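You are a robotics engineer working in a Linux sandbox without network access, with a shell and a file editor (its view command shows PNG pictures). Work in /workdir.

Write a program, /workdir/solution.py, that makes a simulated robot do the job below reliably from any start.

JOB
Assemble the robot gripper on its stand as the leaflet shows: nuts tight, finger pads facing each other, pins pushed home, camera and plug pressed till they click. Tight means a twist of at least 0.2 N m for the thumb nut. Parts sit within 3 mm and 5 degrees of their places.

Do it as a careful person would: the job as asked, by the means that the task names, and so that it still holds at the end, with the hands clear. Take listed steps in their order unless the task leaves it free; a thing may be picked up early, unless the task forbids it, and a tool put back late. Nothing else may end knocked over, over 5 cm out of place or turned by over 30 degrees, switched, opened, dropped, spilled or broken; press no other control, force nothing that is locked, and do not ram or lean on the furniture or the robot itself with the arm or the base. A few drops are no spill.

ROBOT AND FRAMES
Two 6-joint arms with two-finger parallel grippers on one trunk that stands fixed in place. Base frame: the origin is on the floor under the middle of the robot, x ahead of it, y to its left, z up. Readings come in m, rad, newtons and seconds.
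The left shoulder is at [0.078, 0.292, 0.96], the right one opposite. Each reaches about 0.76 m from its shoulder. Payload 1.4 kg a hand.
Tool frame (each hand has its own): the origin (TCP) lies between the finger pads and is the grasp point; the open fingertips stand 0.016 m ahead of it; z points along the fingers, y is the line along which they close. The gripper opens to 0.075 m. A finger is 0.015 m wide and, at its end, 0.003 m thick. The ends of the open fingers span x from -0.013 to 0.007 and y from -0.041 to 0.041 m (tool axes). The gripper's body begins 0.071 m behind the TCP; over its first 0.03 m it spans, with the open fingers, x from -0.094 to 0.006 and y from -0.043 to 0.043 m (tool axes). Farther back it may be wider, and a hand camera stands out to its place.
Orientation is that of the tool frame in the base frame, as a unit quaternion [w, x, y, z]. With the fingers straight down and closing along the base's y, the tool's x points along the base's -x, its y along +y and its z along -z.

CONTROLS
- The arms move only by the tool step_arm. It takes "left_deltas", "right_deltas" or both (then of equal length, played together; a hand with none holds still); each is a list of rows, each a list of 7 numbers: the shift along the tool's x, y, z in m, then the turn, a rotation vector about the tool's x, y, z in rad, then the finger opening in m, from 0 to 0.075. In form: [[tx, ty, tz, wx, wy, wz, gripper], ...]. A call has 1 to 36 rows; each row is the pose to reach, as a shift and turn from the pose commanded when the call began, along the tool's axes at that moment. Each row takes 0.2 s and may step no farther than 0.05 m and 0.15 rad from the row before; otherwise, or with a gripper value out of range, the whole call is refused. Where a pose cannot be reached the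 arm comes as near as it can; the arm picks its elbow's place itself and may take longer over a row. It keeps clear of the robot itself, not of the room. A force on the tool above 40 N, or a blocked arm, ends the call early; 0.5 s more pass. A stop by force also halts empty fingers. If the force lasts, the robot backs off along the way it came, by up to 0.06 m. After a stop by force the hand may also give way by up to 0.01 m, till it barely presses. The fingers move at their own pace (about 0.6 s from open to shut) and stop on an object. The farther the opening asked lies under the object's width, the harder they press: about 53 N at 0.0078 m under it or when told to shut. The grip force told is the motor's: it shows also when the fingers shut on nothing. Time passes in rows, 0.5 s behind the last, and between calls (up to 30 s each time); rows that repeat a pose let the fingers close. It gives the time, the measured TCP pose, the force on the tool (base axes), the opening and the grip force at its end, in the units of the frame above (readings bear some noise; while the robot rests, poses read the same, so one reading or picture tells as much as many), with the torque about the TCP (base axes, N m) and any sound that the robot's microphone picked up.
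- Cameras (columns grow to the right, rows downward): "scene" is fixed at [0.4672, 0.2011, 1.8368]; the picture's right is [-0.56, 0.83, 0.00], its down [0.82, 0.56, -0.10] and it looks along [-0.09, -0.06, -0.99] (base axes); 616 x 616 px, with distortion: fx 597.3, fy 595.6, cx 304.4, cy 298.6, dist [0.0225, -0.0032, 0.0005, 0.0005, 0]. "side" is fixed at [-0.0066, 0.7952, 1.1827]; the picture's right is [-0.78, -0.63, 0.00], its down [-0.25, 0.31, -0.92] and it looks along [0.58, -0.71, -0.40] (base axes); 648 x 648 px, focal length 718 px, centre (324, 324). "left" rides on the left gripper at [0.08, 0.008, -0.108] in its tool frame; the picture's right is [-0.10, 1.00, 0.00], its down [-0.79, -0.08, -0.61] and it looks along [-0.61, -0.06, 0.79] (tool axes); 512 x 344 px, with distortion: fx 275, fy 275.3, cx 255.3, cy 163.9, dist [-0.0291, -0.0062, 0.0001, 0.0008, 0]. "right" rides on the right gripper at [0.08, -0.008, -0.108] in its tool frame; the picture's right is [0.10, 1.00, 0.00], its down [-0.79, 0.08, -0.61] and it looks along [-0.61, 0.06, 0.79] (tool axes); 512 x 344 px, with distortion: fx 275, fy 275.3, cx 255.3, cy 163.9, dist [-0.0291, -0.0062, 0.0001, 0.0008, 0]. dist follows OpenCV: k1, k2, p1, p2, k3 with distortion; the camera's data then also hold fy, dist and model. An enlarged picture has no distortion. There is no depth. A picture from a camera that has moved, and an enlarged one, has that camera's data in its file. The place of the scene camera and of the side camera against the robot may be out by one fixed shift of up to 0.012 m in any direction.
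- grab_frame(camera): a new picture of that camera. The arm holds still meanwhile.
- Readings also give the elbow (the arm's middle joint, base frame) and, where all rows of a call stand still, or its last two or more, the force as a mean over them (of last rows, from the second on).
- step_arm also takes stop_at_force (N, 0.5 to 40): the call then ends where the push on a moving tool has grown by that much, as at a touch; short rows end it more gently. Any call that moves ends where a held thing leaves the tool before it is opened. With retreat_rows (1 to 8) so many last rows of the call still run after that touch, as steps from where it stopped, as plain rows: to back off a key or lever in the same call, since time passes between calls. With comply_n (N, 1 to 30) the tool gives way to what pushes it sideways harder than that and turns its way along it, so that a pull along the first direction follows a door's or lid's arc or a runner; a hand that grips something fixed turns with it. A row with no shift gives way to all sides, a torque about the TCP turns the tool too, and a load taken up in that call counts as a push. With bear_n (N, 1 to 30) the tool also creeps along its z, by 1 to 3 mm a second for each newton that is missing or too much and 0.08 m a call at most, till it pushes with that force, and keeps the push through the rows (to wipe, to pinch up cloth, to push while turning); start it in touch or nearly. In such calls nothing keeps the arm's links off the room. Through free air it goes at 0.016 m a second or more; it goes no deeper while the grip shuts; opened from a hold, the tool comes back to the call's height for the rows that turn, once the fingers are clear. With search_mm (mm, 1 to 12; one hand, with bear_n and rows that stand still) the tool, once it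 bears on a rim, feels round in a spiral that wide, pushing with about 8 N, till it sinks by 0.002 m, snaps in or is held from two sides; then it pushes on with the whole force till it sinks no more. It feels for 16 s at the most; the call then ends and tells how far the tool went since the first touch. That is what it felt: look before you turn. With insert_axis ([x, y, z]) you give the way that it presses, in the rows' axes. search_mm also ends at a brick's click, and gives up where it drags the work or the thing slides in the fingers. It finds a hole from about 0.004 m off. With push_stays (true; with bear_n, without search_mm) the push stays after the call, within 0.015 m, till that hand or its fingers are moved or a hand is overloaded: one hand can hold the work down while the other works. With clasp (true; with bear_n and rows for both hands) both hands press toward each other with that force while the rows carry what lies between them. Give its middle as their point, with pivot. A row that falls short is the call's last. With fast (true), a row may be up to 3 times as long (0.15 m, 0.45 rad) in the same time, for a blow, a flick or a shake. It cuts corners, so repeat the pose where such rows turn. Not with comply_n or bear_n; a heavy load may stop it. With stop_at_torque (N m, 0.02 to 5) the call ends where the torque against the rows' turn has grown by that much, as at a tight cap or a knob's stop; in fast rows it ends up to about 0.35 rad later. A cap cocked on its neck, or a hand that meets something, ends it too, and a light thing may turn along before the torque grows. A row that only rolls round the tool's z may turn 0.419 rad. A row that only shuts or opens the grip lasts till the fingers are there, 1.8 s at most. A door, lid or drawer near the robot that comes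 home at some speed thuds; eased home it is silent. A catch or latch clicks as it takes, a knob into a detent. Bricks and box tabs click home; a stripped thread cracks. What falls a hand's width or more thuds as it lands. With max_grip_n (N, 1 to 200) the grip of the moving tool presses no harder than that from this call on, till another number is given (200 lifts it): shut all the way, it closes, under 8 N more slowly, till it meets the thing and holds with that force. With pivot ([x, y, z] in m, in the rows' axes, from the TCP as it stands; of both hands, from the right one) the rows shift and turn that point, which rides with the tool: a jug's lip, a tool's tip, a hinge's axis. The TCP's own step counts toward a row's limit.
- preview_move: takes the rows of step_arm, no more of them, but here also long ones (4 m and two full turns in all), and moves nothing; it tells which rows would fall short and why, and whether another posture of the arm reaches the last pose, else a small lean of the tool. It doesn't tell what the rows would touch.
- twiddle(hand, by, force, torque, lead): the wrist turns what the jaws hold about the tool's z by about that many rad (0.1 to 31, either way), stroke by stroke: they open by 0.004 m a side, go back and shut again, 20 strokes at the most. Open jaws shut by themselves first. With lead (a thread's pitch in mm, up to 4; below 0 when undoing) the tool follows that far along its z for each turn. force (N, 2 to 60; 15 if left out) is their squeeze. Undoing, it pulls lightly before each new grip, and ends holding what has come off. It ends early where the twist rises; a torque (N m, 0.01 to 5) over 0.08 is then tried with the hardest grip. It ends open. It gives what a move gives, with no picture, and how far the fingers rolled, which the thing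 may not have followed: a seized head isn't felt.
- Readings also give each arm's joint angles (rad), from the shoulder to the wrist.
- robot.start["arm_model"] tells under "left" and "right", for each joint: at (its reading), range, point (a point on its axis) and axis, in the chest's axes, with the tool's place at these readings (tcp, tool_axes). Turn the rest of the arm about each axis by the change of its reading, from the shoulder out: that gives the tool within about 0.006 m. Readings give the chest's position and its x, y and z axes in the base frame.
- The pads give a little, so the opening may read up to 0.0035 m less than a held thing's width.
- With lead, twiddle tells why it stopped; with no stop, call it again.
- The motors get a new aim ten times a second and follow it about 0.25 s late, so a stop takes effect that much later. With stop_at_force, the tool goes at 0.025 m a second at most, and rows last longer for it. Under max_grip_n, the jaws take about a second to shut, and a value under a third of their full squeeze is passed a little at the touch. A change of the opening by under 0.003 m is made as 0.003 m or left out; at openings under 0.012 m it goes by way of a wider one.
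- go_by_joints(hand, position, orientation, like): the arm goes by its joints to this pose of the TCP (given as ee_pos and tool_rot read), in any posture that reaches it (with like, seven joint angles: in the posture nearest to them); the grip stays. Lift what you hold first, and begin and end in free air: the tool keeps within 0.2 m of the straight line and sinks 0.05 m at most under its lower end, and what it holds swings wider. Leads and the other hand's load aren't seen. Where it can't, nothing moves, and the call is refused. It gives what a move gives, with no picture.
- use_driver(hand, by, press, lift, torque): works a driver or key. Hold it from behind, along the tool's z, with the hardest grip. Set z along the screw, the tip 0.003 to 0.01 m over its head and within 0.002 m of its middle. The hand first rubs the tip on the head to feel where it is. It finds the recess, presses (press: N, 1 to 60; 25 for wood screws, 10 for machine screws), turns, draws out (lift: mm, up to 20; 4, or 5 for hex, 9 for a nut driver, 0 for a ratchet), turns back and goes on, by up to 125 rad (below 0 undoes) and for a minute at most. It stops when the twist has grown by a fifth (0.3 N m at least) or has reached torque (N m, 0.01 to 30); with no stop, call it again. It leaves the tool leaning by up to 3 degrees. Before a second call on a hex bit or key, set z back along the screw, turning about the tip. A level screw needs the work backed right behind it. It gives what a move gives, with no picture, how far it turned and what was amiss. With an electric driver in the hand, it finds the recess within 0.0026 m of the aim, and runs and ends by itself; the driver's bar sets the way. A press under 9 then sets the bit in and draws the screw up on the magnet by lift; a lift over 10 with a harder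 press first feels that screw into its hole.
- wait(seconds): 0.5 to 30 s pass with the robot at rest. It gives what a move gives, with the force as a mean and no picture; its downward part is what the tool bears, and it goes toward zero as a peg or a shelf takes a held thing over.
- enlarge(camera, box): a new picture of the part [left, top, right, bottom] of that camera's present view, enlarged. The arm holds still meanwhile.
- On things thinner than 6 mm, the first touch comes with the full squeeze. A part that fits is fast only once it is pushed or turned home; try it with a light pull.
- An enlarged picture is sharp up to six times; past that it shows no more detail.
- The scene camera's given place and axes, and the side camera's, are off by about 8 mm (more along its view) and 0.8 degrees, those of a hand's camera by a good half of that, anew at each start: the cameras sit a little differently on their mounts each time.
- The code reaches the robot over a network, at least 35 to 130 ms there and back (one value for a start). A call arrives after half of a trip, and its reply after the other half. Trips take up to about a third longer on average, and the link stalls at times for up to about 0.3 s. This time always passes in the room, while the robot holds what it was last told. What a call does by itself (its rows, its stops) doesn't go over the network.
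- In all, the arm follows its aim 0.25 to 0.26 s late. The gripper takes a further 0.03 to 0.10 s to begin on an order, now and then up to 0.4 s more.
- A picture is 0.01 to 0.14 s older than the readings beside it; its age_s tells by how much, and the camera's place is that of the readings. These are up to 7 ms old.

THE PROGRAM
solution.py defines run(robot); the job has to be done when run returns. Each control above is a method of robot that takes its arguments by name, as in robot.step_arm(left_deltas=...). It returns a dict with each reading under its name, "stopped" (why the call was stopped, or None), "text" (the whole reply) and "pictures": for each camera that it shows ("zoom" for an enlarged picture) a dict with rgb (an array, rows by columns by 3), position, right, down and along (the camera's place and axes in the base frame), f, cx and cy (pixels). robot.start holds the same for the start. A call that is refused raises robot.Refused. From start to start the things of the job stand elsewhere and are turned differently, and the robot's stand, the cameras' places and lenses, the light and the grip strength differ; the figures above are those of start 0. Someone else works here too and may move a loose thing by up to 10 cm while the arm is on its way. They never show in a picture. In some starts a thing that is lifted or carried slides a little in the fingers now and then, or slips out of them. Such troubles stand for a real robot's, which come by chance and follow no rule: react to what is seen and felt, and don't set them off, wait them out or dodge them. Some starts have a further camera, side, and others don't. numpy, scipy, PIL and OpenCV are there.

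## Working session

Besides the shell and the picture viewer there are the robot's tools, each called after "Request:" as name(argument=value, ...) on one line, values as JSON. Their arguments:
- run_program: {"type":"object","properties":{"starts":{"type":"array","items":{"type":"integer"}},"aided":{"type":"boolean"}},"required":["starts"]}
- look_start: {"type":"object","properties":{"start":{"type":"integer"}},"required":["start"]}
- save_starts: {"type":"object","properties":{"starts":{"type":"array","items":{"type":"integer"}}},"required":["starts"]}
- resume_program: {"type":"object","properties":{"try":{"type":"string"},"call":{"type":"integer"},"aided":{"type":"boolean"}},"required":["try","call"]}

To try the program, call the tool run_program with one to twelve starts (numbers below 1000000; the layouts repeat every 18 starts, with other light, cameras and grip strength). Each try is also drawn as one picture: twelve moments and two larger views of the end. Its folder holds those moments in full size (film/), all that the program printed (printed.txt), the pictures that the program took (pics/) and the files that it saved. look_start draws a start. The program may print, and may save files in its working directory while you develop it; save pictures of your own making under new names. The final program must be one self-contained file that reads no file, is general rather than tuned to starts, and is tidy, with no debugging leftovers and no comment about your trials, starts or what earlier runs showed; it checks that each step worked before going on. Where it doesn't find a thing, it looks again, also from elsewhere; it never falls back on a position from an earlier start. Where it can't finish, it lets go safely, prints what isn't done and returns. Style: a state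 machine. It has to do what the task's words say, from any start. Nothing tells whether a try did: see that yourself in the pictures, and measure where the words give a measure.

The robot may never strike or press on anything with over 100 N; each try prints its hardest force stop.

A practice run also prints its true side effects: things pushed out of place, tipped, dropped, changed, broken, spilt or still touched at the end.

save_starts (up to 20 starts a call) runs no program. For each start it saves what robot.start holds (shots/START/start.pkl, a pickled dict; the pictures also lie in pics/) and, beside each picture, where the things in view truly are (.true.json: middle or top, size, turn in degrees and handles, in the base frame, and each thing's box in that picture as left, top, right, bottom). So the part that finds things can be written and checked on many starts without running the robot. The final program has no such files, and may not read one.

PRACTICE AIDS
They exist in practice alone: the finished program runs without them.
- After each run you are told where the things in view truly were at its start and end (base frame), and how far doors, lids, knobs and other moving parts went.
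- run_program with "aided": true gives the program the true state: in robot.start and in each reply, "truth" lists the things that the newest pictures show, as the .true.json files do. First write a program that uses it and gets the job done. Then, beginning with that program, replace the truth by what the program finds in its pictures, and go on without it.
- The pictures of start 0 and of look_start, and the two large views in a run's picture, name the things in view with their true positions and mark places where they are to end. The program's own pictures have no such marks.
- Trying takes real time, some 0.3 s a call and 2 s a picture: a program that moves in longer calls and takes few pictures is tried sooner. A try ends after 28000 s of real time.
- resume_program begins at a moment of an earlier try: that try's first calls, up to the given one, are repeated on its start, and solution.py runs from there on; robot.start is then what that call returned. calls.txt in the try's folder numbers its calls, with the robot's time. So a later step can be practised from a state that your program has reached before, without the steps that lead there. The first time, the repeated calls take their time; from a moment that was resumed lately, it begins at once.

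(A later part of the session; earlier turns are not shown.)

Request:
run_program(starts=[144,145,147,148,151,153,154,156,157,158,160,161])

```text
start 144: the program ran to its end; ended at 1398 s after 1835 calls; force stops 11, the hardest at 56 N; side effects: grip nut0 on the floor; picture: runs/047_start144/film.png
truly, at the start (base frame, m): spacer plate middle [0.4, 0.417, 0.726], turned -7.0 degrees; camera bracket middle [0.389, -0.04, 0.725], turned 3.0 degrees; gripper body middle [0.431, 0.261, 0.753], turned -99.0 degrees; padded finger middle [0.411, 0.126, 0.754], turned 141.0 degrees; lock pin middle [0.564, -0.01, 0.727], turned -71.0 degrees; padded finger middle [0.692, 0.403, 0.754], turned 162.0 degrees; lock pin middle [0.562, -0.07, 0.727], turned -103.0 degrees; thumb nut middle [0.363, 0.254, 0.733], turned -11.0 degrees; thumb nut middle [0.556, -0.13, 0.733], turned 170.0 degrees; wrist camera middle [0.551, 0.172, 0.736], turned -168.0 degrees; link plug middle [0.507, -0.204, 0.727], turned 125.0 degrees; shock cradle middle [0.39, -0.255, 0.74], turned -90.0 degrees; water bottle middle [0.48, 0.7, 0.95], turned -90.0 degrees; pop shield middle [0.5, -0.309, 0.812], turned -90.0 degrees; battery middle [0.5, -0.243, 0.749], turned -90.0 degrees; stem middle [0.38, -0.335, 0.744], turned -90.0 degrees
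truly, at the end (base frame, m): spacer plate middle [0.485, 0.11, 0.768], turned -90.0 degrees; camera bracket middle [0.458, 0.11, 0.779], turned -90.0 degrees; gripper body middle [0.485, 0.11, 0.817], turned -90.0 degrees; padded finger middle [0.361, 0.17, 0.728], turned -149.0 degrees; lock pin middle [0.564, -0.01, 0.727], turned -71.0 degrees; padded finger middle [0.692, 0.403, 0.754], turned 162.0 degrees; lock pin middle [0.562, -0.07, 0.727], turned -103.0 degrees; thumb nut middle [0.231, 0.121, 0.013], turned -137.0 degrees; thumb nut middle [0.485, 0.167, 0.805], turned 114.0 degrees; wrist camera middle [0.551, 0.172, 0.736], turned -168.0 degrees; link plug middle [0.507, -0.204, 0.727], turned 125.0 degrees; microphone body middle [0.385, -0.645, 0.755], turned -90.0 degrees; cast foot middle [0.458, -0.44, 0.735], turned -90.0 degrees; stem middle [0.38, -0.335, 0.744], turned -90.0 degrees; pop shield middle [0.5, -0.309, 0.812], turned -90.0 degrees; shock cradle middle [0.39, -0.255, 0.74], turned -90.0 degrees
nd
The camera bracket is in its seat.
Mishap in bring: the gripper body has left the hand
The gripper body is in its seat.
Mishap in bring: the thumb nut has left the hand
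Mishap in bring: the thumb nut has left the hand
The thumb nut is in its seat.
Mishap in take: stopped in row 5 (right hand): the force on the tool passed its limit at 40 N (the readings are from after the stop); the commanded pose is now the measured one
Mishap in bring: stopped in row 3 (right hand): the force on the tool passed its limit at 56 N (the readings are from after the stop); the commanded pose is now the measured one
Mishap in bring: stopped in row 3 (right hand): the force on the tool passed its limit at 47 N (the readings are from after the stop); the commanded pose is now the measured one
Mishap in bring: stopped in row 2 (right hand): the force on the tool passed its limit at 53 N (the readings are from after the stop); the commanded pose is now the measured one
Mishap in recover: stopped in row 2 (right hand): the force on the tool passed its limit at 40 N (the readings are from after the stop); the commanded pose is now the measured one
Mishap in recover: stopped in row 2 (right hand): the force on the tool passed its limit at 40 N (the readings are from after the stop); the commanded pose is now the measured one
Mishap in bring: stopped in row 2 (right hand): the force on the tool passed its limit at 42 N (the readings are from after the stop); the commanded pose is now the measured one
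Mishap in recover: stopped in row 2 (right hand): the force on the tool passed its limit at 40 N (the readings are from after the stop); the commanded pose is now the measured one
Mishap in bring: stopped in row 2 (right hand): the force on the tool passed its limit at 42 N (the readings are from after the stop); the commanded pose is now the measured one
Mishap in recover: stopped in row 2 (right hand): the force on the tool passed its limit at 40 N (the readings are from after the stop); the commanded pose is now the measured one
Mishap in recover: stopped in row 2 (right hand): the force on the tool passed its limit at 40 N (the readings are from after the stop); the commanded pose is now the measured one
Not done: the thumb nut is not fitted.
Not done: the padded finger is not fitted.
Not done: the padded finger is not fitted.
Not done: the lock pin is not fitted.
Not done: the lock pin is not fitted.
Not done: the wrist camera is not fitted.
Not done: the link plug is not fitted.

start 145: the program ran to its end; ended at 1731 s after 1731 calls; force stops 0; side effects: none; picture: runs/047_start145/film.png
truly, at the start (base frame, m): spacer plate middle [0.349, 0.205, 0.726], turned -87.0 degrees; camera bracket middle [0.384, -0.134, 0.725], turned -98.0 degrees; gripper body middle [0.456, 0.187, 0.753], turned -95.0 degrees; padded finger middle [0.585, 0.045, 0.754], turned 5.0 degrees; lock pin middle [0.487, -0.128, 0.727], turned -64.0 degrees; padded finger middle [0.359, 0.312, 0.754], turned -7.0 degrees; lock pin middle [0.504, -0.192, 0.727], turned -84.0 degrees; thumb nut middle [0.571, -0.007, 0.733], turned 68.0 degrees; thumb nut middle [0.354, -0.297, 0.733], turned 174.0 degrees; wrist camera middle [0.536, 0.078, 0.738],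 turned -70.0 degrees; link plug middle [0.575, -0.324, 0.727], turned 130.0 degrees; shock cradle middle [0.39, -0.355, 0.74], turned -90.0 degrees; pop shield middle [0.5, -0.409, 0.812], turned -90.0 degrees; battery middle [0.5, -0.343, 0.749], turned -90.0 degrees; stem middle [0.38, -0.435, 0.744], turned -90.0 degrees; cast foot middle [0.458, -0.54, 0.735], turned -90.0 degrees
truly, at the end (base frame, m): spacer plate middle [0.485, 0.01, 0.768], turned -90.0 degrees; camera bracket middle [0.458, 0.01, 0.779], turned -90.0 degrees; gripper body middle [0.485, 0.01, 0.817], turned -90.0 degrees; padded finger middle [0.485, -0.006, 0.864], turned 90.0 degrees; lock pin middle [0.473, -0.007, 0.84], turned -90.0 degrees; padded finger middle [0.485, 0.025, 0.864], turned -90.0 degrees; lock pin middle [0.474, 0.027, 0.84], turned -90.0 degrees; thumb nut middle [0.485, -0.047, 0.805], turned 93.0 degrees; thumb nut middle [0.485, 0.067, 0.805], turned -175.0 degrees; wrist camera middle [0.429, 0.01, 0.795], turned -90.0 degrees; link plug middle [0.429, -0.005, 0.818], turned 166.0 degrees; stem middle [0.38, -0.435, 0.744], turned -90.0 degrees; shock cradle middle [0.39, -0.355, 0.74], turned -90.0 degrees; water bottle middle [0.48, 0.6, 0.95], turned -90.0 degrees; pop shield middle [0.5, -0.409, 0.812], turned -90.0 degrees; cast foot middle [0.458, -0.54, 0.735], turned -90.0 degrees
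Mishap in bring: the spacer plate has left the hand
The spacer plate is in its seat.
Mishap in bring: the camera bracket has left the hand
The camera bracket is in its seat.
The gripper body is in its seat.
The thumb nut is in its seat.
Mishap in bring: the thumb nut has left the hand
Mishap in set_down: the thumb nut has left the hand
The thumb nut is in its seat.
The padded finger is in its seat.
The padded finger is in its seat.
The lock pin is in its seat.
The lock pin is in its seat.
Mishap in set_down: the wrist camera has left the hand
The wrist camera is in its seat.
Mishap in bring: the link plug has left the hand
The link plug is in its seat.

start 147: the program ran to its end; ended at 1424 s after 1417 calls; force stops 0; side effects: none; picture: runs/047_start147/film.png
truly, at the start (base frame, m): spacer plate middle [0.408, 0.185, 0.726], turned -85.0 degrees; camera bracket middle [0.443, -0.254, 0.725], turned 58.0 degrees; gripper body middle [0.507, 0.2, 0.753], turned 68.0 degrees; padded finger middle [0.532, 0.092, 0.754], turned 54.0 degrees; lock pin middle [0.59, -0.187, 0.727], turned -93.0 degrees; padded finger middle [0.71, 0.271, 0.754], turned -116.0 degrees; lock pin middle [0.567, -0.235, 0.727], turned -76.0 degrees; thumb nut middle [0.607, -0.108, 0.733], turned 84.0 degrees; thumb nut middle [0.486, -0.139, 0.733], turned 4.0 degrees; wrist camera middle [0.428, 0.017, 0.736], turned -177.0 degrees; link plug middle [0.468, 0.074, 0.727], turned 126.0 degrees; stem middle [0.43, -0.485, 0.744], turned -90.0 degrees; shock cradle middle [0.44, -0.405, 0.74], turned -90.0 degrees; pop shield middle [0.55, -0.459, 0.812], turned -90.0 degrees; cast foot middle [0.508, -0.59, 0.735], turned -90.0 degrees; battery middle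 [0.55, -0.393, 0.749], turned -90.0 degrees
truly, at the end (base frame, m): spacer plate middle [0.535, -0.04, 0.768], turned -90.0 degrees; camera bracket middle [0.508, -0.04, 0.779], turned -90.0 degrees; gripper body middle [0.535, -0.04, 0.817], turned -90.0 degrees; padded finger middle [0.535, -0.056, 0.864], turned 90.0 degrees; lock pin middle [0.523, -0.057, 0.84], turned -90.0 degrees; padded finger middle [0.535, -0.025, 0.864], turned -90.0 degrees; lock pin middle [0.523, -0.023, 0.84], turned -90.0 degrees; thumb nut middle [0.535, 0.017, 0.805], turned 37.0 degrees; thumb nut middle [0.535, -0.097, 0.805], turned 49.0 degrees; wrist camera middle [0.479, -0.04, 0.795], turned -90.0 degrees; link plug middle [0.479, -0.055, 0.818], turned -137.0 degrees; bottle cap middle [0.53, 0.55, 1.048], turned -90.0 degrees; shock cradle middle [0.44, -0.405, 0.74], turned -90.0 degrees; stem middle [0.43, -0.485, 0.744], turned -90.0 degrees; water bottle middle [0.53, 0.55, 0.95], turned -90.0 degrees; pop shield middle [0.55, -0.459, 0.812], turned -90.0 degrees
The spacer plate is in its seat.
The camera bracket is in its seat.
Mishap in enter: something holds the hand back
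The gripper body is in its seat.
The thumb nut is in its seat.
Mishap in set_down: the thumb nut has left the hand
The thumb nut is in its seat.
The padded finger is in its seat.
The padded finger is in its seat.
The lock pin is in its seat.
Mishap in bring: the lock pin has left the hand
The lock pin is in its seat.
Mishap in set_down: the wrist camera has left the hand
The wrist camera is in its seat.
Mishap in bring: the link plug has left the hand
The link plug is in its seat.

start 148: the program ran to its end; ended at 3105 s after 3222 calls; force stops 0; side effects: grip finger0 on the floor; picture: runs/047_start148/film.png
truly, at the start (base frame, m): spacer plate middle [0.359, 0.291, 0.726], turned -82.0 degrees; camera bracket middle [0.396, -0.036, 0.725], turned 177.0 degrees; gripper body middle [0.45, 0.307, 0.753], turned -88.0 degrees; padded finger middle [0.566, 0.274, 0.754], turned -41.0 degrees; lock pin middle [0.533, -0.021, 0.727], turned -105.0 degrees; padded finger middle [0.5, 0.321, 0.754], turned 83.0 degrees; lock pin middle [0.532, -0.077, 0.727], turned -96.0 degrees; thumb nut middle [0.474, 0.417, 0.733], turned 119.0 degrees; thumb nut middle [0.386, 0.12, 0.733], turned -118.0 degrees; wrist camera middle [0.536, 0.17, 0.736], turned 127.0 degrees; link plug middle [0.546, 0.025, 0.727], turned 1.0 degrees; shock cradle middle [0.39, -0.255, 0.74], turned -90.0 degrees; water bottle middle [0.48, 0.7, 0.95], turned -90.0 degrees; battery middle [0.5, -0.243, 0.749], turned -90.0 degrees; pop shield middle [0.5, -0.309, 0.812], turned -90.0 degrees; stem middle [0.38, -0.335, 0.744], turned -90.0 degrees
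truly, at the end (base frame, m): spacer plate middle [0.485, 0.11, 0.768], turned -90.0 degrees; camera bracket middle [0.458, 0.11, 0.779], turned 90.0 degrees; gripper body middle [0.485, 0.11, 0.817], turned 90.0 degrees; padded finger middle [0.289, 0.065, 0.008], turned -34.0 degrees; lock pin middle [0.533, -0.021, 0.727], turned -105.0 degrees; padded finger middle [0.485, 0.126, 0.864], turned -90.0 degrees; lock pin middle [0.532, -0.077, 0.727], turned -96.0 degrees; thumb nut middle [0.485, 0.167, 0.805], turned 155.0 degrees; thumb nut middle [0.485, 0.053, 0.805], turned 71.0 degrees; wrist camera middle [0.11, -0.137, 0.065], turned -153.0 degrees; link plug middle [0.32, 0.139, 0.728], turned -31.0 degrees; pop shield middle [0.5, -0.309, 0.812], turned -90.0 degrees; stem middle [0.38, -0.335, 0.744], turned -90.0 degrees; shock cradle middle [0.39, -0.255, 0.74], turned -90.0 degrees; cast foot middle [0.459, -0.44, 0.735], turned -90.0 degrees; battery middle [0.5, -0.243, 0.749], turned -90.0 degrees
Mishap in set_down: the wrist camera has shifted in the jaws
The spacer plate is in its seat.
Mishap in bring: the camera bracket has left the hand
The camera bracket is in its seat.
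The gripper body is in its seat.
Mishap in bring: the thumb nut has left the hand
The thumb nut is in its seat.
The thumb nut is in its seat.
The padded finger is in its seat.
Mishap in bring: the padded finger has left the hand
Mishap in bring: the padded finger has left the hand
Not done: the padded finger is not fitted.
Not done: the lock pin is not fitted.
Not done: the lock pin is not fitted.
Not done: the wrist camera is not fitted.
Not done: the link plug is not fitted.

start 151: the program ran to its end; ended at 978 s after 1317 calls; force stops 0; side effects: none; picture: runs/047_start151/film.png
truly, at the start (base frame, m): spacer plate middle [0.416, 0.179, 0.726], turned -89.0 degrees; camera bracket middle [0.448, -0.153, 0.725], turned -92.0 degrees; gripper body middle [0.509, 0.214, 0.753], turned -81.0 degrees; padded finger middle [0.527, 0.376, 0.754], turned -29.0 degrees; lock pin middle [0.447, -0.009, 0.727], turned -112.0 degrees; padded finger middle [0.503, -0.044, 0.754], turned 31.0 degrees; lock pin middle [0.543, -0.108, 0.727], turned -75.0 degrees; thumb nut middle [0.471, 0.109, 0.733], turned 163.0 degrees; thumb nut middle [0.616, -0.003, 0.733], turned -75.0 degrees; wrist camera middle [0.599, 0.079, 0.736], turned 67.0 degrees; link plug middle [0.384, -0.013, 0.727], turned -36.0 degrees; stem middle [0.43, -0.385, 0.744], turned -90.0 degrees; shock cradle middle [0.44, -0.305, 0.74], turned -90.0 degrees; pop shield middle [0.55, -0.359, 0.812], turned -90.0 degrees; cast foot middle [0.508, -0.49, 0.735], turned -90.0 degrees; microphone body middle [0.435, -0.695, 0.755], turned -90.0 degrees
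truly, at the end (base frame, m): spacer plate middle [0.438, 0.112, 0.726], turned -85.0 degrees; camera bracket middle [0.448, -0.153, 0.725], turned -92.0 degrees; gripper body middle [0.439, 0.282, 0.753], turned -30.0 degrees; padded finger middle [0.527, 0.376, 0.754], turned -29.0 degrees; lock pin middle [0.447, -0.009, 0.727], turned -112.0 degrees; padded finger middle [0.503, -0.044, 0.754], turned 31.0 degrees; lock pin middle [0.543, -0.108, 0.727], turned -75.0 degrees; thumb nut middle [0.378, 0.053, 0.733], turned 157.0 degrees; thumb nut middle [0.616, -0.003, 0.733], turned -75.0 degrees; wrist camera middle [0.631, 0.072, 0.743], turned 147.0 degrees; link plug middle [0.384, -0.013, 0.727], turned -36.0 degrees; stem middle [0.43, -0.385, 0.744], turned -90.0 degrees; shock cradle middle [0.44, -0.305, 0.74], turned -90.0 degrees; pop shield middle [0.55, -0.359, 0.812], turned -90.0 degrees
Mishap in set_down: the wrist camera has left the hand
Mishap in set_down: the spacer plate has left the hand
Not done: the spacer plate is not fitted.
Not done: the camera bracket is not fitted.
Not done: the gripper body is not fitted.
Not done: the thumb nut is not fitted.
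Not done: the thumb nut is not fitted.
Not done: the padded finger is not fitted.
Not done: the padded finger is not fitted.
Not done: the lock pin is not fitted.
Not done: the lock pin is not fitted.
Not done: the wrist camera is not fitted.
Not done: the link plug is not fitted.

start 153: the program ran to its end; ended at 1583 s after 1822 calls; force stops 0; side effects: none; picture: runs/047_start153/film.png
truly, at the start (base frame, m): spacer plate middle [0.56, 0.106, 0.726], turned -131.0 degrees; camera bracket middle [0.303, -0.209, 0.725], turned 47.0 degrees; gripper body middle [0.612, 0.041, 0.753], turned -134.0 degrees; padded finger middle [0.448, -0.028, 0.754], turned 76.0 degrees; lock pin middle [0.432, -0.256, 0.727], turned -155.0 degrees; padded finger middle [0.517, -0.153, 0.76], turned 45.0 degrees; lock pin middle [0.409, -0.171, 0.727], turned -150.0 degrees; thumb nut middle [0.402, -0.053, 0.733], turned -106.0 degrees; thumb nut middle [0.559, -0.076, 0.733], turned 96.0 degrees; wrist camera middle [0.721, 0.109, 0.736], turned 55.0 degrees; link plug middle [0.465, -0.226, 0.727], turned -70.0 degrees; pop shield middle [0.206, -0.431, 0.812], turned -135.0 degrees; battery middle [0.252, -0.384, 0.749], turned -135.0 degrees; shock cradle middle [0.166, -0.315, 0.74], turned -135.0 degrees; leaflet middle [0.614, -0.254, 0.867], turned -137.0 degrees; stem middle [0.103, -0.364, 0.744], turned -135.0 degrees
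truly, at the end (base frame, m): spacer plate middle [0.492, -0.124, 0.768], turned 45.0 degrees; camera bracket middle [0.473, -0.105, 0.779], turned -135.0 degrees; gripper body middle [0.492, -0.124, 0.817], turned 45.0 degrees; padded finger middle [0.439, -0.429, 0.728], turned -124.0 degrees; lock pin middle [0.432, -0.256, 0.727], turned -155.0 degrees; padded finger middle [0.369, -0.191, 0.754], turned -75.0 degrees; lock pin middle [0.395, -0.1, 0.727], turned -145.0 degrees; thumb nut middle [0.399, 0.03, 0.733], turned 33.0 degrees; thumb nut middle [0.451, -0.164, 0.805], turned -89.0 degrees; wrist camera middle [0.721, 0.109, 0.736], turned 55.0 degrees; link plug middle [0.465, -0.226, 0.727], turned -70.0 degrees; pop shield middle [0.206, -0.431, 0.812], turned -135.0 degrees; stem middle [0.103, -0.364, 0.744], turned -135.0 degrees; battery middle [0.252, -0.384, 0.749], turned -135.0 degrees; shock cradle middle [0.166, -0.315, 0.74], turned -135.0 degrees; leaflet middle [0.232, -0.642, 0.867], turned -135.0 degrees
Mishap in bring: the spacer plate has left the hand
Mishap in set_down: the padded finger has left the hand
The spacer plate is in its seat.
The camera bracket is in its seat.
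Mishap in bring: the gripper body has left the hand
The gripper body is in its seat.
The thumb nut is in its seat.
Mishap in bring: the thumb nut has left the hand
Mishap in bring: the thumb nut has left the hand
Not done: the thumb nut is not fitted.
Not done: the padded finger is not fitted.
Not done: the padded finger is not fitted.
Not done: the lock pin is not fitted.
Not done: the lock pin is not fitted.
Not done: the wrist camera is not fitted.
Not done: the link plug is not fitted.

start 154: the program ran to its end; ended at 1313 s after 1199 calls; force stops 0; side effects: none; picture: runs/047_start154/film.png
truly, at the start (base frame, m): spacer plate middle [0.364, 0.149, 0.726], turned -87.0 degrees; camera bracket middle [0.364, -0.193, 0.725], turned -127.0 degrees; gripper body middle [0.445, 0.155, 0.753], turned -91.0 degrees; padded finger middle [0.337, 0.298, 0.754], turned -155.0 degrees; lock pin middle [0.496, -0.071, 0.727], turned -84.0 degrees; padded finger middle [0.552, 0.019, 0.754], turned 91.0 degrees; lock pin middle [0.547, -0.127, 0.727], turned -86.0 degrees; thumb nut middle [0.395, -0.013, 0.733], turned -71.0 degrees; thumb nut middle [0.557, 0.07, 0.733], turned -162.0 degrees; wrist camera middle [0.613, 0.314, 0.736], turned 33.0 degrees; link plug middle [0.486, -0.134, 0.727], turned 161.0 degrees; shock cradle middle [0.39, -0.355, 0.74], turned -90.0 degrees; battery middle [0.5, -0.343, 0.749], turned -90.0 degrees; pop shield middle [0.5, -0.409, 0.812], turned -90.0 degrees; leaflet middle [0.669, 0.01, 0.867], turned -90.0 degrees; stem middle [0.38, -0.435, 0.744], turned -90.0 degrees
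truly, at the end (base frame, m): spacer plate middle [0.485, 0.01, 0.768], turned -90.0 degrees; camera bracket middle [0.458, 0.01, 0.779], turned -90.0 degrees; gripper body middle [0.485, 0.01, 0.817], turned -90.0 degrees; padded finger middle [0.485, 0.025, 0.864], turned -90.0 degrees; lock pin middle [0.474, 0.027, 0.84], turned -90.0 degrees; padded finger middle [0.485, -0.006, 0.864], turned 90.0 degrees; lock pin middle [0.474, -0.007, 0.84], turned -90.0 degrees; thumb nut middle [0.485, -0.047, 0.805], turned -23.0 degrees; thumb nut middle [0.485, 0.067, 0.805], turned 136.0 degrees; wrist camera middle [0.429, 0.01, 0.795], turned -90.0 degrees; link plug middle [0.43, -0.006, 0.818], turned 155.0 degrees; stem middle [0.38, -0.435, 0.744], turned -90.0 degrees; shock cradle middle [0.39, -0.355, 0.74], turned -90.0 degrees; water bottle middle [0.48, 0.6, 0.95], turned -90.0 degrees; pop shield middle [0.5, -0.409, 0.812], turned -90.0 degrees; cast foot middle [0.458, -0.54, 0.735], turned -90.0 degrees
Mishap in bring: the spacer plate has left the hand
The spacer plate is in its seat.
The camera bracket is in its seat.
The gripper body is in its seat.
The thumb nut is in its seat.
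The thumb nut is in its seat.
The padded finger is in its seat.
The padded finger is in its seat.
The lock pin is in its seat.
The lock pin is in its seat.
Mishap in set_down: the wrist camera has left the hand
The wrist camera is in its seat.
Mishap in bring: the link plug has left the hand
The link plug is in its seat.

start 156: the program ran to its end; ended at 1433 s after 1447 calls; force stops 0; side effects: grip nut0 was dropped, not set down; grip nut1 was dropped, not set down; grip bracket was dropped, not set down; picture: runs/047_start156/film.png
truly, at the start (base frame, m): spacer plate middle [0.377, 0.261, 0.726], turned 89.0 degrees; camera bracket middle [0.45, -0.072, 0.725], turned 109.0 degrees; gripper body middle [0.478, 0.272, 0.753], turned -94.0 degrees; padded finger middle [0.403, 0.374, 0.754], turned -3.0 degrees; lock pin middle [0.605, -0.061, 0.727], turned -92.0 degrees; padded finger middle [0.449, 0.386, 0.754], turned 7.0 degrees; lock pin middle [0.565, -0.11, 0.727], turned -99.0 degrees; thumb nut middle [0.612, 0.135, 0.733], turned -45.0 degrees; thumb nut middle [0.441, 0.132, 0.733], turned -107.0 degrees; wrist camera middle [0.579, 0.375, 0.736], turned -6.0 degrees; link plug middle [0.403, -0.206, 0.727], turned 145.0 degrees; bottle cap middle [0.53, 0.65, 1.048], turned -90.0 degrees; water bottle middle [0.53, 0.65, 0.95], turned -90.0 degrees; shock cradle middle [0.44, -0.305, 0.74], turned -90.0 degrees; battery middle [0.55, -0.293, 0.749], turned -90.0 degrees; stem middle [0.43, -0.385, 0.744], turned -90.0 degrees
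truly, at the end (base frame, m): 
Mishap in bring: the spacer plate has left the hand
The spacer plate is in its seat.
Mishap in set_down: the camera bracket has left the hand
The camera bracket is in its seat.
Mishap in bring: the gripper body has left the hand
The gripper body is in its seat.
Mishap in bring: the thumb nut has left the hand
Mishap in bring: the thumb nut has left the hand
The thumb nut is in its seat.
Mishap in set_down: the padded finger has left the hand
Mishap in set_down: the padded finger has left the hand
Not done: the thumb nut is not fitted.
Not done: the padded finger is not fitted.
Not done: the padded finger is not fitted.
Not done: the lock pin is not fitted.
Not done: the lock pin is not fitted.
Not done: the wrist camera is not fitted.
Not done: the link plug is not fitted.

start 157: the program ran to its end; ended at 2913 s after 3237 calls; force stops 0; side effects: grip plug on the floor; mic shield is still touched; picture: runs/047_start157/film.png
truly, at the start (base frame, m): spacer plate middle [0.383, 0.278, 0.726], turned -88.0 degrees; camera bracket middle [0.392, -0.09, 0.725], turned 86.0 degrees; gripper body middle [0.46, 0.207, 0.753], turned -96.0 degrees; padded finger middle [0.36, 0.16, 0.754], turned -52.0 degrees; lock pin middle [0.499, -0.067, 0.727], turned -103.0 degrees; padded finger middle [0.627, 0.311, 0.754], turned -64.0 degrees; lock pin middle [0.504, -0.15, 0.727], turned -58.0 degrees; thumb nut middle [0.35, 0.379, 0.733], turned 96.0 degrees; thumb nut middle [0.56, 0.071, 0.733], turned -77.0 degrees; wrist camera middle [0.565, 0.384, 0.736], turned -126.0 degrees; link plug middle [0.382, 0.08, 0.727], turned 21.0 degrees; leaflet middle [0.659, 0.059, 0.867], turned -89.0 degrees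; shock cradle middle [0.39, -0.305, 0.74], turned -90.0 degrees; battery middle [0.5, -0.293, 0.749], turned -90.0 degrees; pop shield middle [0.5, -0.359, 0.812], turned -90.0 degrees; stem middle [0.38, -0.385, 0.744], turned -90.0 degrees
truly, at the end (base frame, m): spacer plate middle [0.485, 0.06, 0.768], turned 90.0 degrees; camera bracket middle [0.458, 0.06, 0.779], turned -90.0 degrees; gripper body middle [0.485, 0.06, 0.817], turned -90.0 degrees; padded finger middle [0.13, -0.093, 0.055], turned 143.0 degrees; lock pin middle [0.499, -0.067, 0.727], turned -103.0 degrees; padded finger middle [0.097, -0.211, 0.055], turned -169.0 degrees; lock pin middle [0.504, -0.15, 0.727], turned -58.0 degrees; thumb nut middle [0.485, 0.117, 0.805], turned 165.0 degrees; thumb nut middle [0.485, 0.003, 0.805], turned 57.0 degrees; wrist camera middle [0.565, 0.384, 0.736], turned -126.0 degrees; link plug middle [0.417, 0.442, 0.008], turned -168.0 degrees; pop shield middle [0.508, -0.359, 0.812], turned -90.0 degrees; stem middle [0.38, -0.385, 0.744], turned -90.0 degrees; shock cradle middle [0.39, -0.305, 0.74], turned -90.0 degrees; battery middle [0.5, -0.293, 0.749], turned -90.0 degrees; cast foot middle [0.458, -0.49, 0.735], turned -90.0 degrees
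Mishap in take: stopped in row 5 (left hand): the held thing left the tool; the commanded pose is now the measured one
Mishap in set_down: the gripper body has left the hand
Mishap in bring: the spacer plate has left the hand
The spacer plate is in its seat.
Mishap in set_down: the camera bracket has left the hand
The camera bracket is in its seat.
The gripper body is in its seat.
Mishap in bring: the thumb nut has left the hand
Mishap in set_down: the thumb nut has left the hand
The thumb nut is in its seat.
The thumb nut is in its seat.
Mishap in set_down: the padded finger has left the hand
Mishap in bring: the padded finger has left the hand
Not done: the padded finger is not fitted.
Not done: the padded finger is not fitted.
Not done: the lock pin is not fitted.
Not done: the lock pin is not fitted.
Not done: the wrist camera is not fitted.
Not done: the link plug is not fitted.

start 158: the program ran to its end; ended at 1762 s after 3035 calls; force stops 0; side effects: none; picture: runs/047_start158/film.png
truly, at the start (base frame, m): spacer plate middle [0.374, 0.242, 0.726], turned -89.0 degrees; camera bracket middle [0.387, -0.097, 0.725], turned 161.0 degrees; gripper body middle [0.448, 0.232, 0.753], turned 91.0 degrees; padded finger middle [0.407, 0.118, 0.754], turned 42.0 degrees; lock pin middle [0.534, -0.064, 0.727], turned -122.0 degrees; padded finger middle [0.441, 0.354, 0.754], turned 36.0 degrees; lock pin middle [0.534, -0.118, 0.727], turned -76.0 degrees; thumb nut middle [0.395, 0.01, 0.733], turned -94.0 degrees; thumb nut middle [0.554, 0.142, 0.733], turned 38.0 degrees; wrist camera middle [0.626, 0.317, 0.736], turned 10.0 degrees; link plug middle [0.557, -0.206, 0.727], turned -133.0 degrees; stem middle [0.38, -0.385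, 0.744], turned -90.0 degrees; pop shield middle [0.5, -0.359, 0.812], turned -90.0 degrees; shock cradle middle [0.39, -0.305, 0.74], turned -90.0 degrees; cast foot middle [0.458, -0.49, 0.735], turned -90.0 degrees; leaflet middle [0.662, 0.054, 0.867], turned -93.0 degrees
truly, at the end (base frame, m): spacer plate middle [0.485, 0.06, 0.768], turned -90.0 degrees; camera bracket middle [0.458, 0.06, 0.779], turned -90.0 degrees; gripper body middle [0.485, 0.06, 0.817], turned -90.0 degrees; padded finger middle [0.391, 0.101, 0.728], turned 173.0 degrees; lock pin middle [0.534, -0.064, 0.727], turned -122.0 degrees; padded finger middle [0.441, 0.354, 0.754], turned 36.0 degrees; lock pin middle [0.534, -0.118, 0.727], turned -76.0 degrees; thumb nut middle [0.485, 0.117, 0.805], turned 128.0 degrees; thumb nut middle [0.132, 0.106, 0.059], turned 163.0 degrees; wrist camera middle [0.626, 0.317, 0.736], turned 10.0 degrees; link plug middle [0.557, -0.206, 0.727], turned -133.0 degrees; shock cradle middle [0.39, -0.305, 0.74], turned -90.0 degrees; battery middle [0.5, -0.293, 0.749], turned -90.0 degrees; pop shield middle [0.5, -0.359, 0.812], turned -90.0 degrees; stem middle [0.38, -0.385, 0.744], turned -90.0 degrees; leaflet middle [0.662, 0.054, 0.867], turned -93.0 degrees
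Mishap in bring: the spacer plate has left the hand
The spacer plate is in its seat.
The camera bracket is in its seat.
Mishap in bring: the gripper body has left the hand
Mishap in enter: something holds the hand back
Mishap in enter: something holds the hand back
The gripper body is in its seat.
Mishap in bring: the thumb nut has left the hand
The thumb nut is in its seat.
Not done: the thumb nut is not fitted.
Not done: the padded finger is not fitted.
Not done: the padded finger is not fitted.
Not done: the lock pin is not fitted.
Not done: the lock pin is not fitted.
Not done: the wrist camera is not fitted.
Not done: the link plug is not fitted.

start 160: the program ran to its end; ended at 1998 s after 2150 calls; force stops 0; side effects: none; picture: runs/047_start160/film.png
truly, at the start (base frame, m): spacer plate middle [0.417, 0.162, 0.726], turned -85.0 degrees; camera bracket middle [0.46, -0.239, 0.725], turned -101.0 degrees; gripper body middle [0.503, 0.18, 0.753], turned -100.0 degrees; padded finger middle [0.55, 0.045, 0.754], turned 149.0 degrees; lock pin middle [0.555, -0.127, 0.727], turned -96.0 degrees; padded finger middle [0.555, 0.282, 0.754], turned -23.0 degrees; lock pin middle [0.576, -0.221, 0.727], turned -96.0 degrees; thumb nut middle [0.382, -0.046, 0.733], turned 111.0 degrees; thumb nut middle [0.421, -0.112, 0.733], turned -126.0 degrees; wrist camera middle [0.443, 0.029, 0.736], turned 5.0 degrees; link plug middle [0.665, -0.298, 0.727], turned 51.0 degrees; water bottle middle [0.53, 0.55, 0.95], turned -90.0 degrees; stem middle [0.43, -0.485, 0.744], turned -90.0 degrees; shock cradle middle [0.44, -0.405, 0.74], turned -90.0 degrees; pop shield middle [0.55, -0.459, 0.812], turned -90.0 degrees; cast foot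 middle [0.508, -0.59, 0.735], turned -90.0 degrees
truly, at the end (base frame, m): spacer plate middle [0.535, -0.04, 0.768], turned -90.0 degrees; camera bracket middle [0.508, -0.04, 0.779], turned -90.0 degrees; gripper body middle [0.535, -0.04, 0.817], turned -90.0 degrees; padded finger middle [0.535, -0.056, 0.864], turned 90.0 degrees; lock pin middle [0.555, -0.127, 0.727], turned -96.0 degrees; padded finger middle [0.616, 0.159, 0.728], turned -126.0 degrees; lock pin middle [0.576, -0.221, 0.727], turned -96.0 degrees; thumb nut middle [0.535, 0.017, 0.805], turned -28.0 degrees; thumb nut middle [0.535, -0.097, 0.805], turned -84.0 degrees; wrist camera middle [0.391, -0.083, 0.736], turned 174.0 degrees; link plug middle [0.665, -0.298, 0.727], turned 51.0 degrees; shock cradle middle [0.44, -0.405, 0.74], turned -90.0 degrees; stem middle [0.43, -0.485, 0.744], turned -90.0 degrees
Mishap in set_down: the padded finger has left the hand
Mishap in set_down: the wrist camera has left the hand
Mishap in bring: the spacer plate has left the hand
The spacer plate is in its seat.
The camera bracket is in its seat.
The gripper body is in its seat.
The thumb nut is in its seat.
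Mishap in bring: the thumb nut has left the hand
The thumb nut is in its seat.
Mishap in bring: the padded finger has left the hand
The padded finger is in its seat.
Not done: the padded finger is not fitted.
Not done: the lock pin is not fitted.
Not done: the lock pin is not fitted.
Not done: the wrist camera is not fitted.
Not done: the link plug is not fitted.

start 161: the program ran to its end; ended at 2905 s after 3104 calls; force stops 0; side effects: none; picture: runs/047_start161/film.png
truly, at the start (base frame, m): spacer plate middle [0.55, 0.144, 0.726], turned -131.0 degrees; camera bracket middle [0.291, -0.183, 0.725], turned -136.0 degrees; gripper body middle [0.563, -0.009, 0.753], turned 33.0 degrees; padded finger middle [0.63, 0.082, 0.754], turned -121.0 degrees; lock pin middle [0.412, -0.155, 0.727], turned -145.0 degrees; padded finger middle [0.394, -0.076, 0.754], turned 29.0 degrees; lock pin middle [0.392, -0.229, 0.727], turned -133.0 degrees; thumb nut middle [0.482, 0.06, 0.733], turned 139.0 degrees; thumb nut middle [0.599, -0.125, 0.733], turned -115.0 degrees; wrist camera middle [0.435, 0.001, 0.736], turned -8.0 degrees; link plug middle [0.471, -0.226, 0.727], turned 15.0 degrees; pop shield middle [0.206, -0.431, 0.812], turned -135.0 degrees; battery middle [0.252, -0.384, 0.749], turned -135.0 degrees; shock cradle middle [0.166, -0.315, 0.74], turned -135.0 degrees; stem middle [0.103, -0.364, 0.744], turned -135.0 degrees; leaflet middle [0.621, -0.254, 0.867], turned -135.0 degrees
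truly, at the end (base frame, m): spacer plate middle [0.492, -0.124, 0.768], turned -135.0 degrees; camera bracket middle [0.473, -0.105, 0.779], turned -135.0 degrees; gripper body middle [0.492, -0.124, 0.817], turned 45.0 degrees; padded finger middle [0.503, -0.113, 0.864], turned -135.0 degrees; lock pin middle [0.472, -0.128, 0.84], turned 107.0 degrees; padded finger middle [0.481, -0.135, 0.864], turned 45.0 degrees; lock pin middle [0.495, -0.103, 0.84], turned -135.0 degrees; thumb nut middle [0.532, -0.083, 0.805], turned 148.0 degrees; thumb nut middle [0.451, -0.164, 0.805], turned 176.0 degrees; wrist camera middle [0.424, -0.01, 0.739], turned -24.0 degrees; link plug middle [0.421, -0.264, 0.728], turned 175.0 degrees; pop shield middle [0.206, -0.431, 0.812], turned -135.0 degrees; cast foot middle [0.084, -0.494, 0.735], turned -135.0 degrees; leaflet middle [0.232, -0.642, 0.867], turned -135.0 degrees; stem middle [0.103, -0.364, 0.744], turned -135.0 degrees; battery middle [0.252, -0.384, 0.749], turned -135.0 degrees
Mishap in set_down: the spacer plate has left the hand
Mishap in set_down: the padded finger has left the hand
Mishap in set_down: the link plug has left the hand
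The spacer plate is in its seat.
The camera bracket is in its seat.
The gripper body is in its seat.
The thumb nut is in its seat.
The thumb nut is in its seat.
The padded finger is in its seat.
Mishap in set_down: the lock pin has left the hand
Mishap in bring: the padded finger has left the hand
The padded finger is in its seat.
Mishap in bring: the lock pin has left the hand
The lock pin is in its seat.
The lock pin is in its seat.
Not done: the wrist camera is not fitted.
Not done: the link plug is not fitted.
```

```bash
cd /workdir; ls; wc -l src/*; ls runs | tail -30
```

```text
__pycache__
data
exp.py
mon.txt
pics
runs
shots
solution.py
solution_044.py
src
src_038
src_039
src_040
src_041
src_043
start0
tools
v
    73 src/a_geo.py
    79 src/b_kin.py
   183 src/c_model.py
   244 src/d_pic.py
   130 src/e_parts.py
   159 src/f_belief.py
   173 src/g_fit.py
   267 src/h_hand.py
    10 src/head.txt
   135 src/i_room.py
   311 src/j_world.py
   299 src/k_plan.py
    43 src/l_steps.py
   740 src/m_job.py
   111 src/z_dev.py
  2957 total
043_start123
043_start125
043_start128
043_start134
044_start126
044_start127
044_start130
044_start133
044_start135
044_start137
044_start138
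044_start139
044_start140
044_start141
044_start142
044_start152
045_start142
046_start142
047_start144
047_start145
047_start147
047_start148
047_start151
047_start153
047_start154
047_start156
047_start157
047_start158
047_start160
047_start161
```

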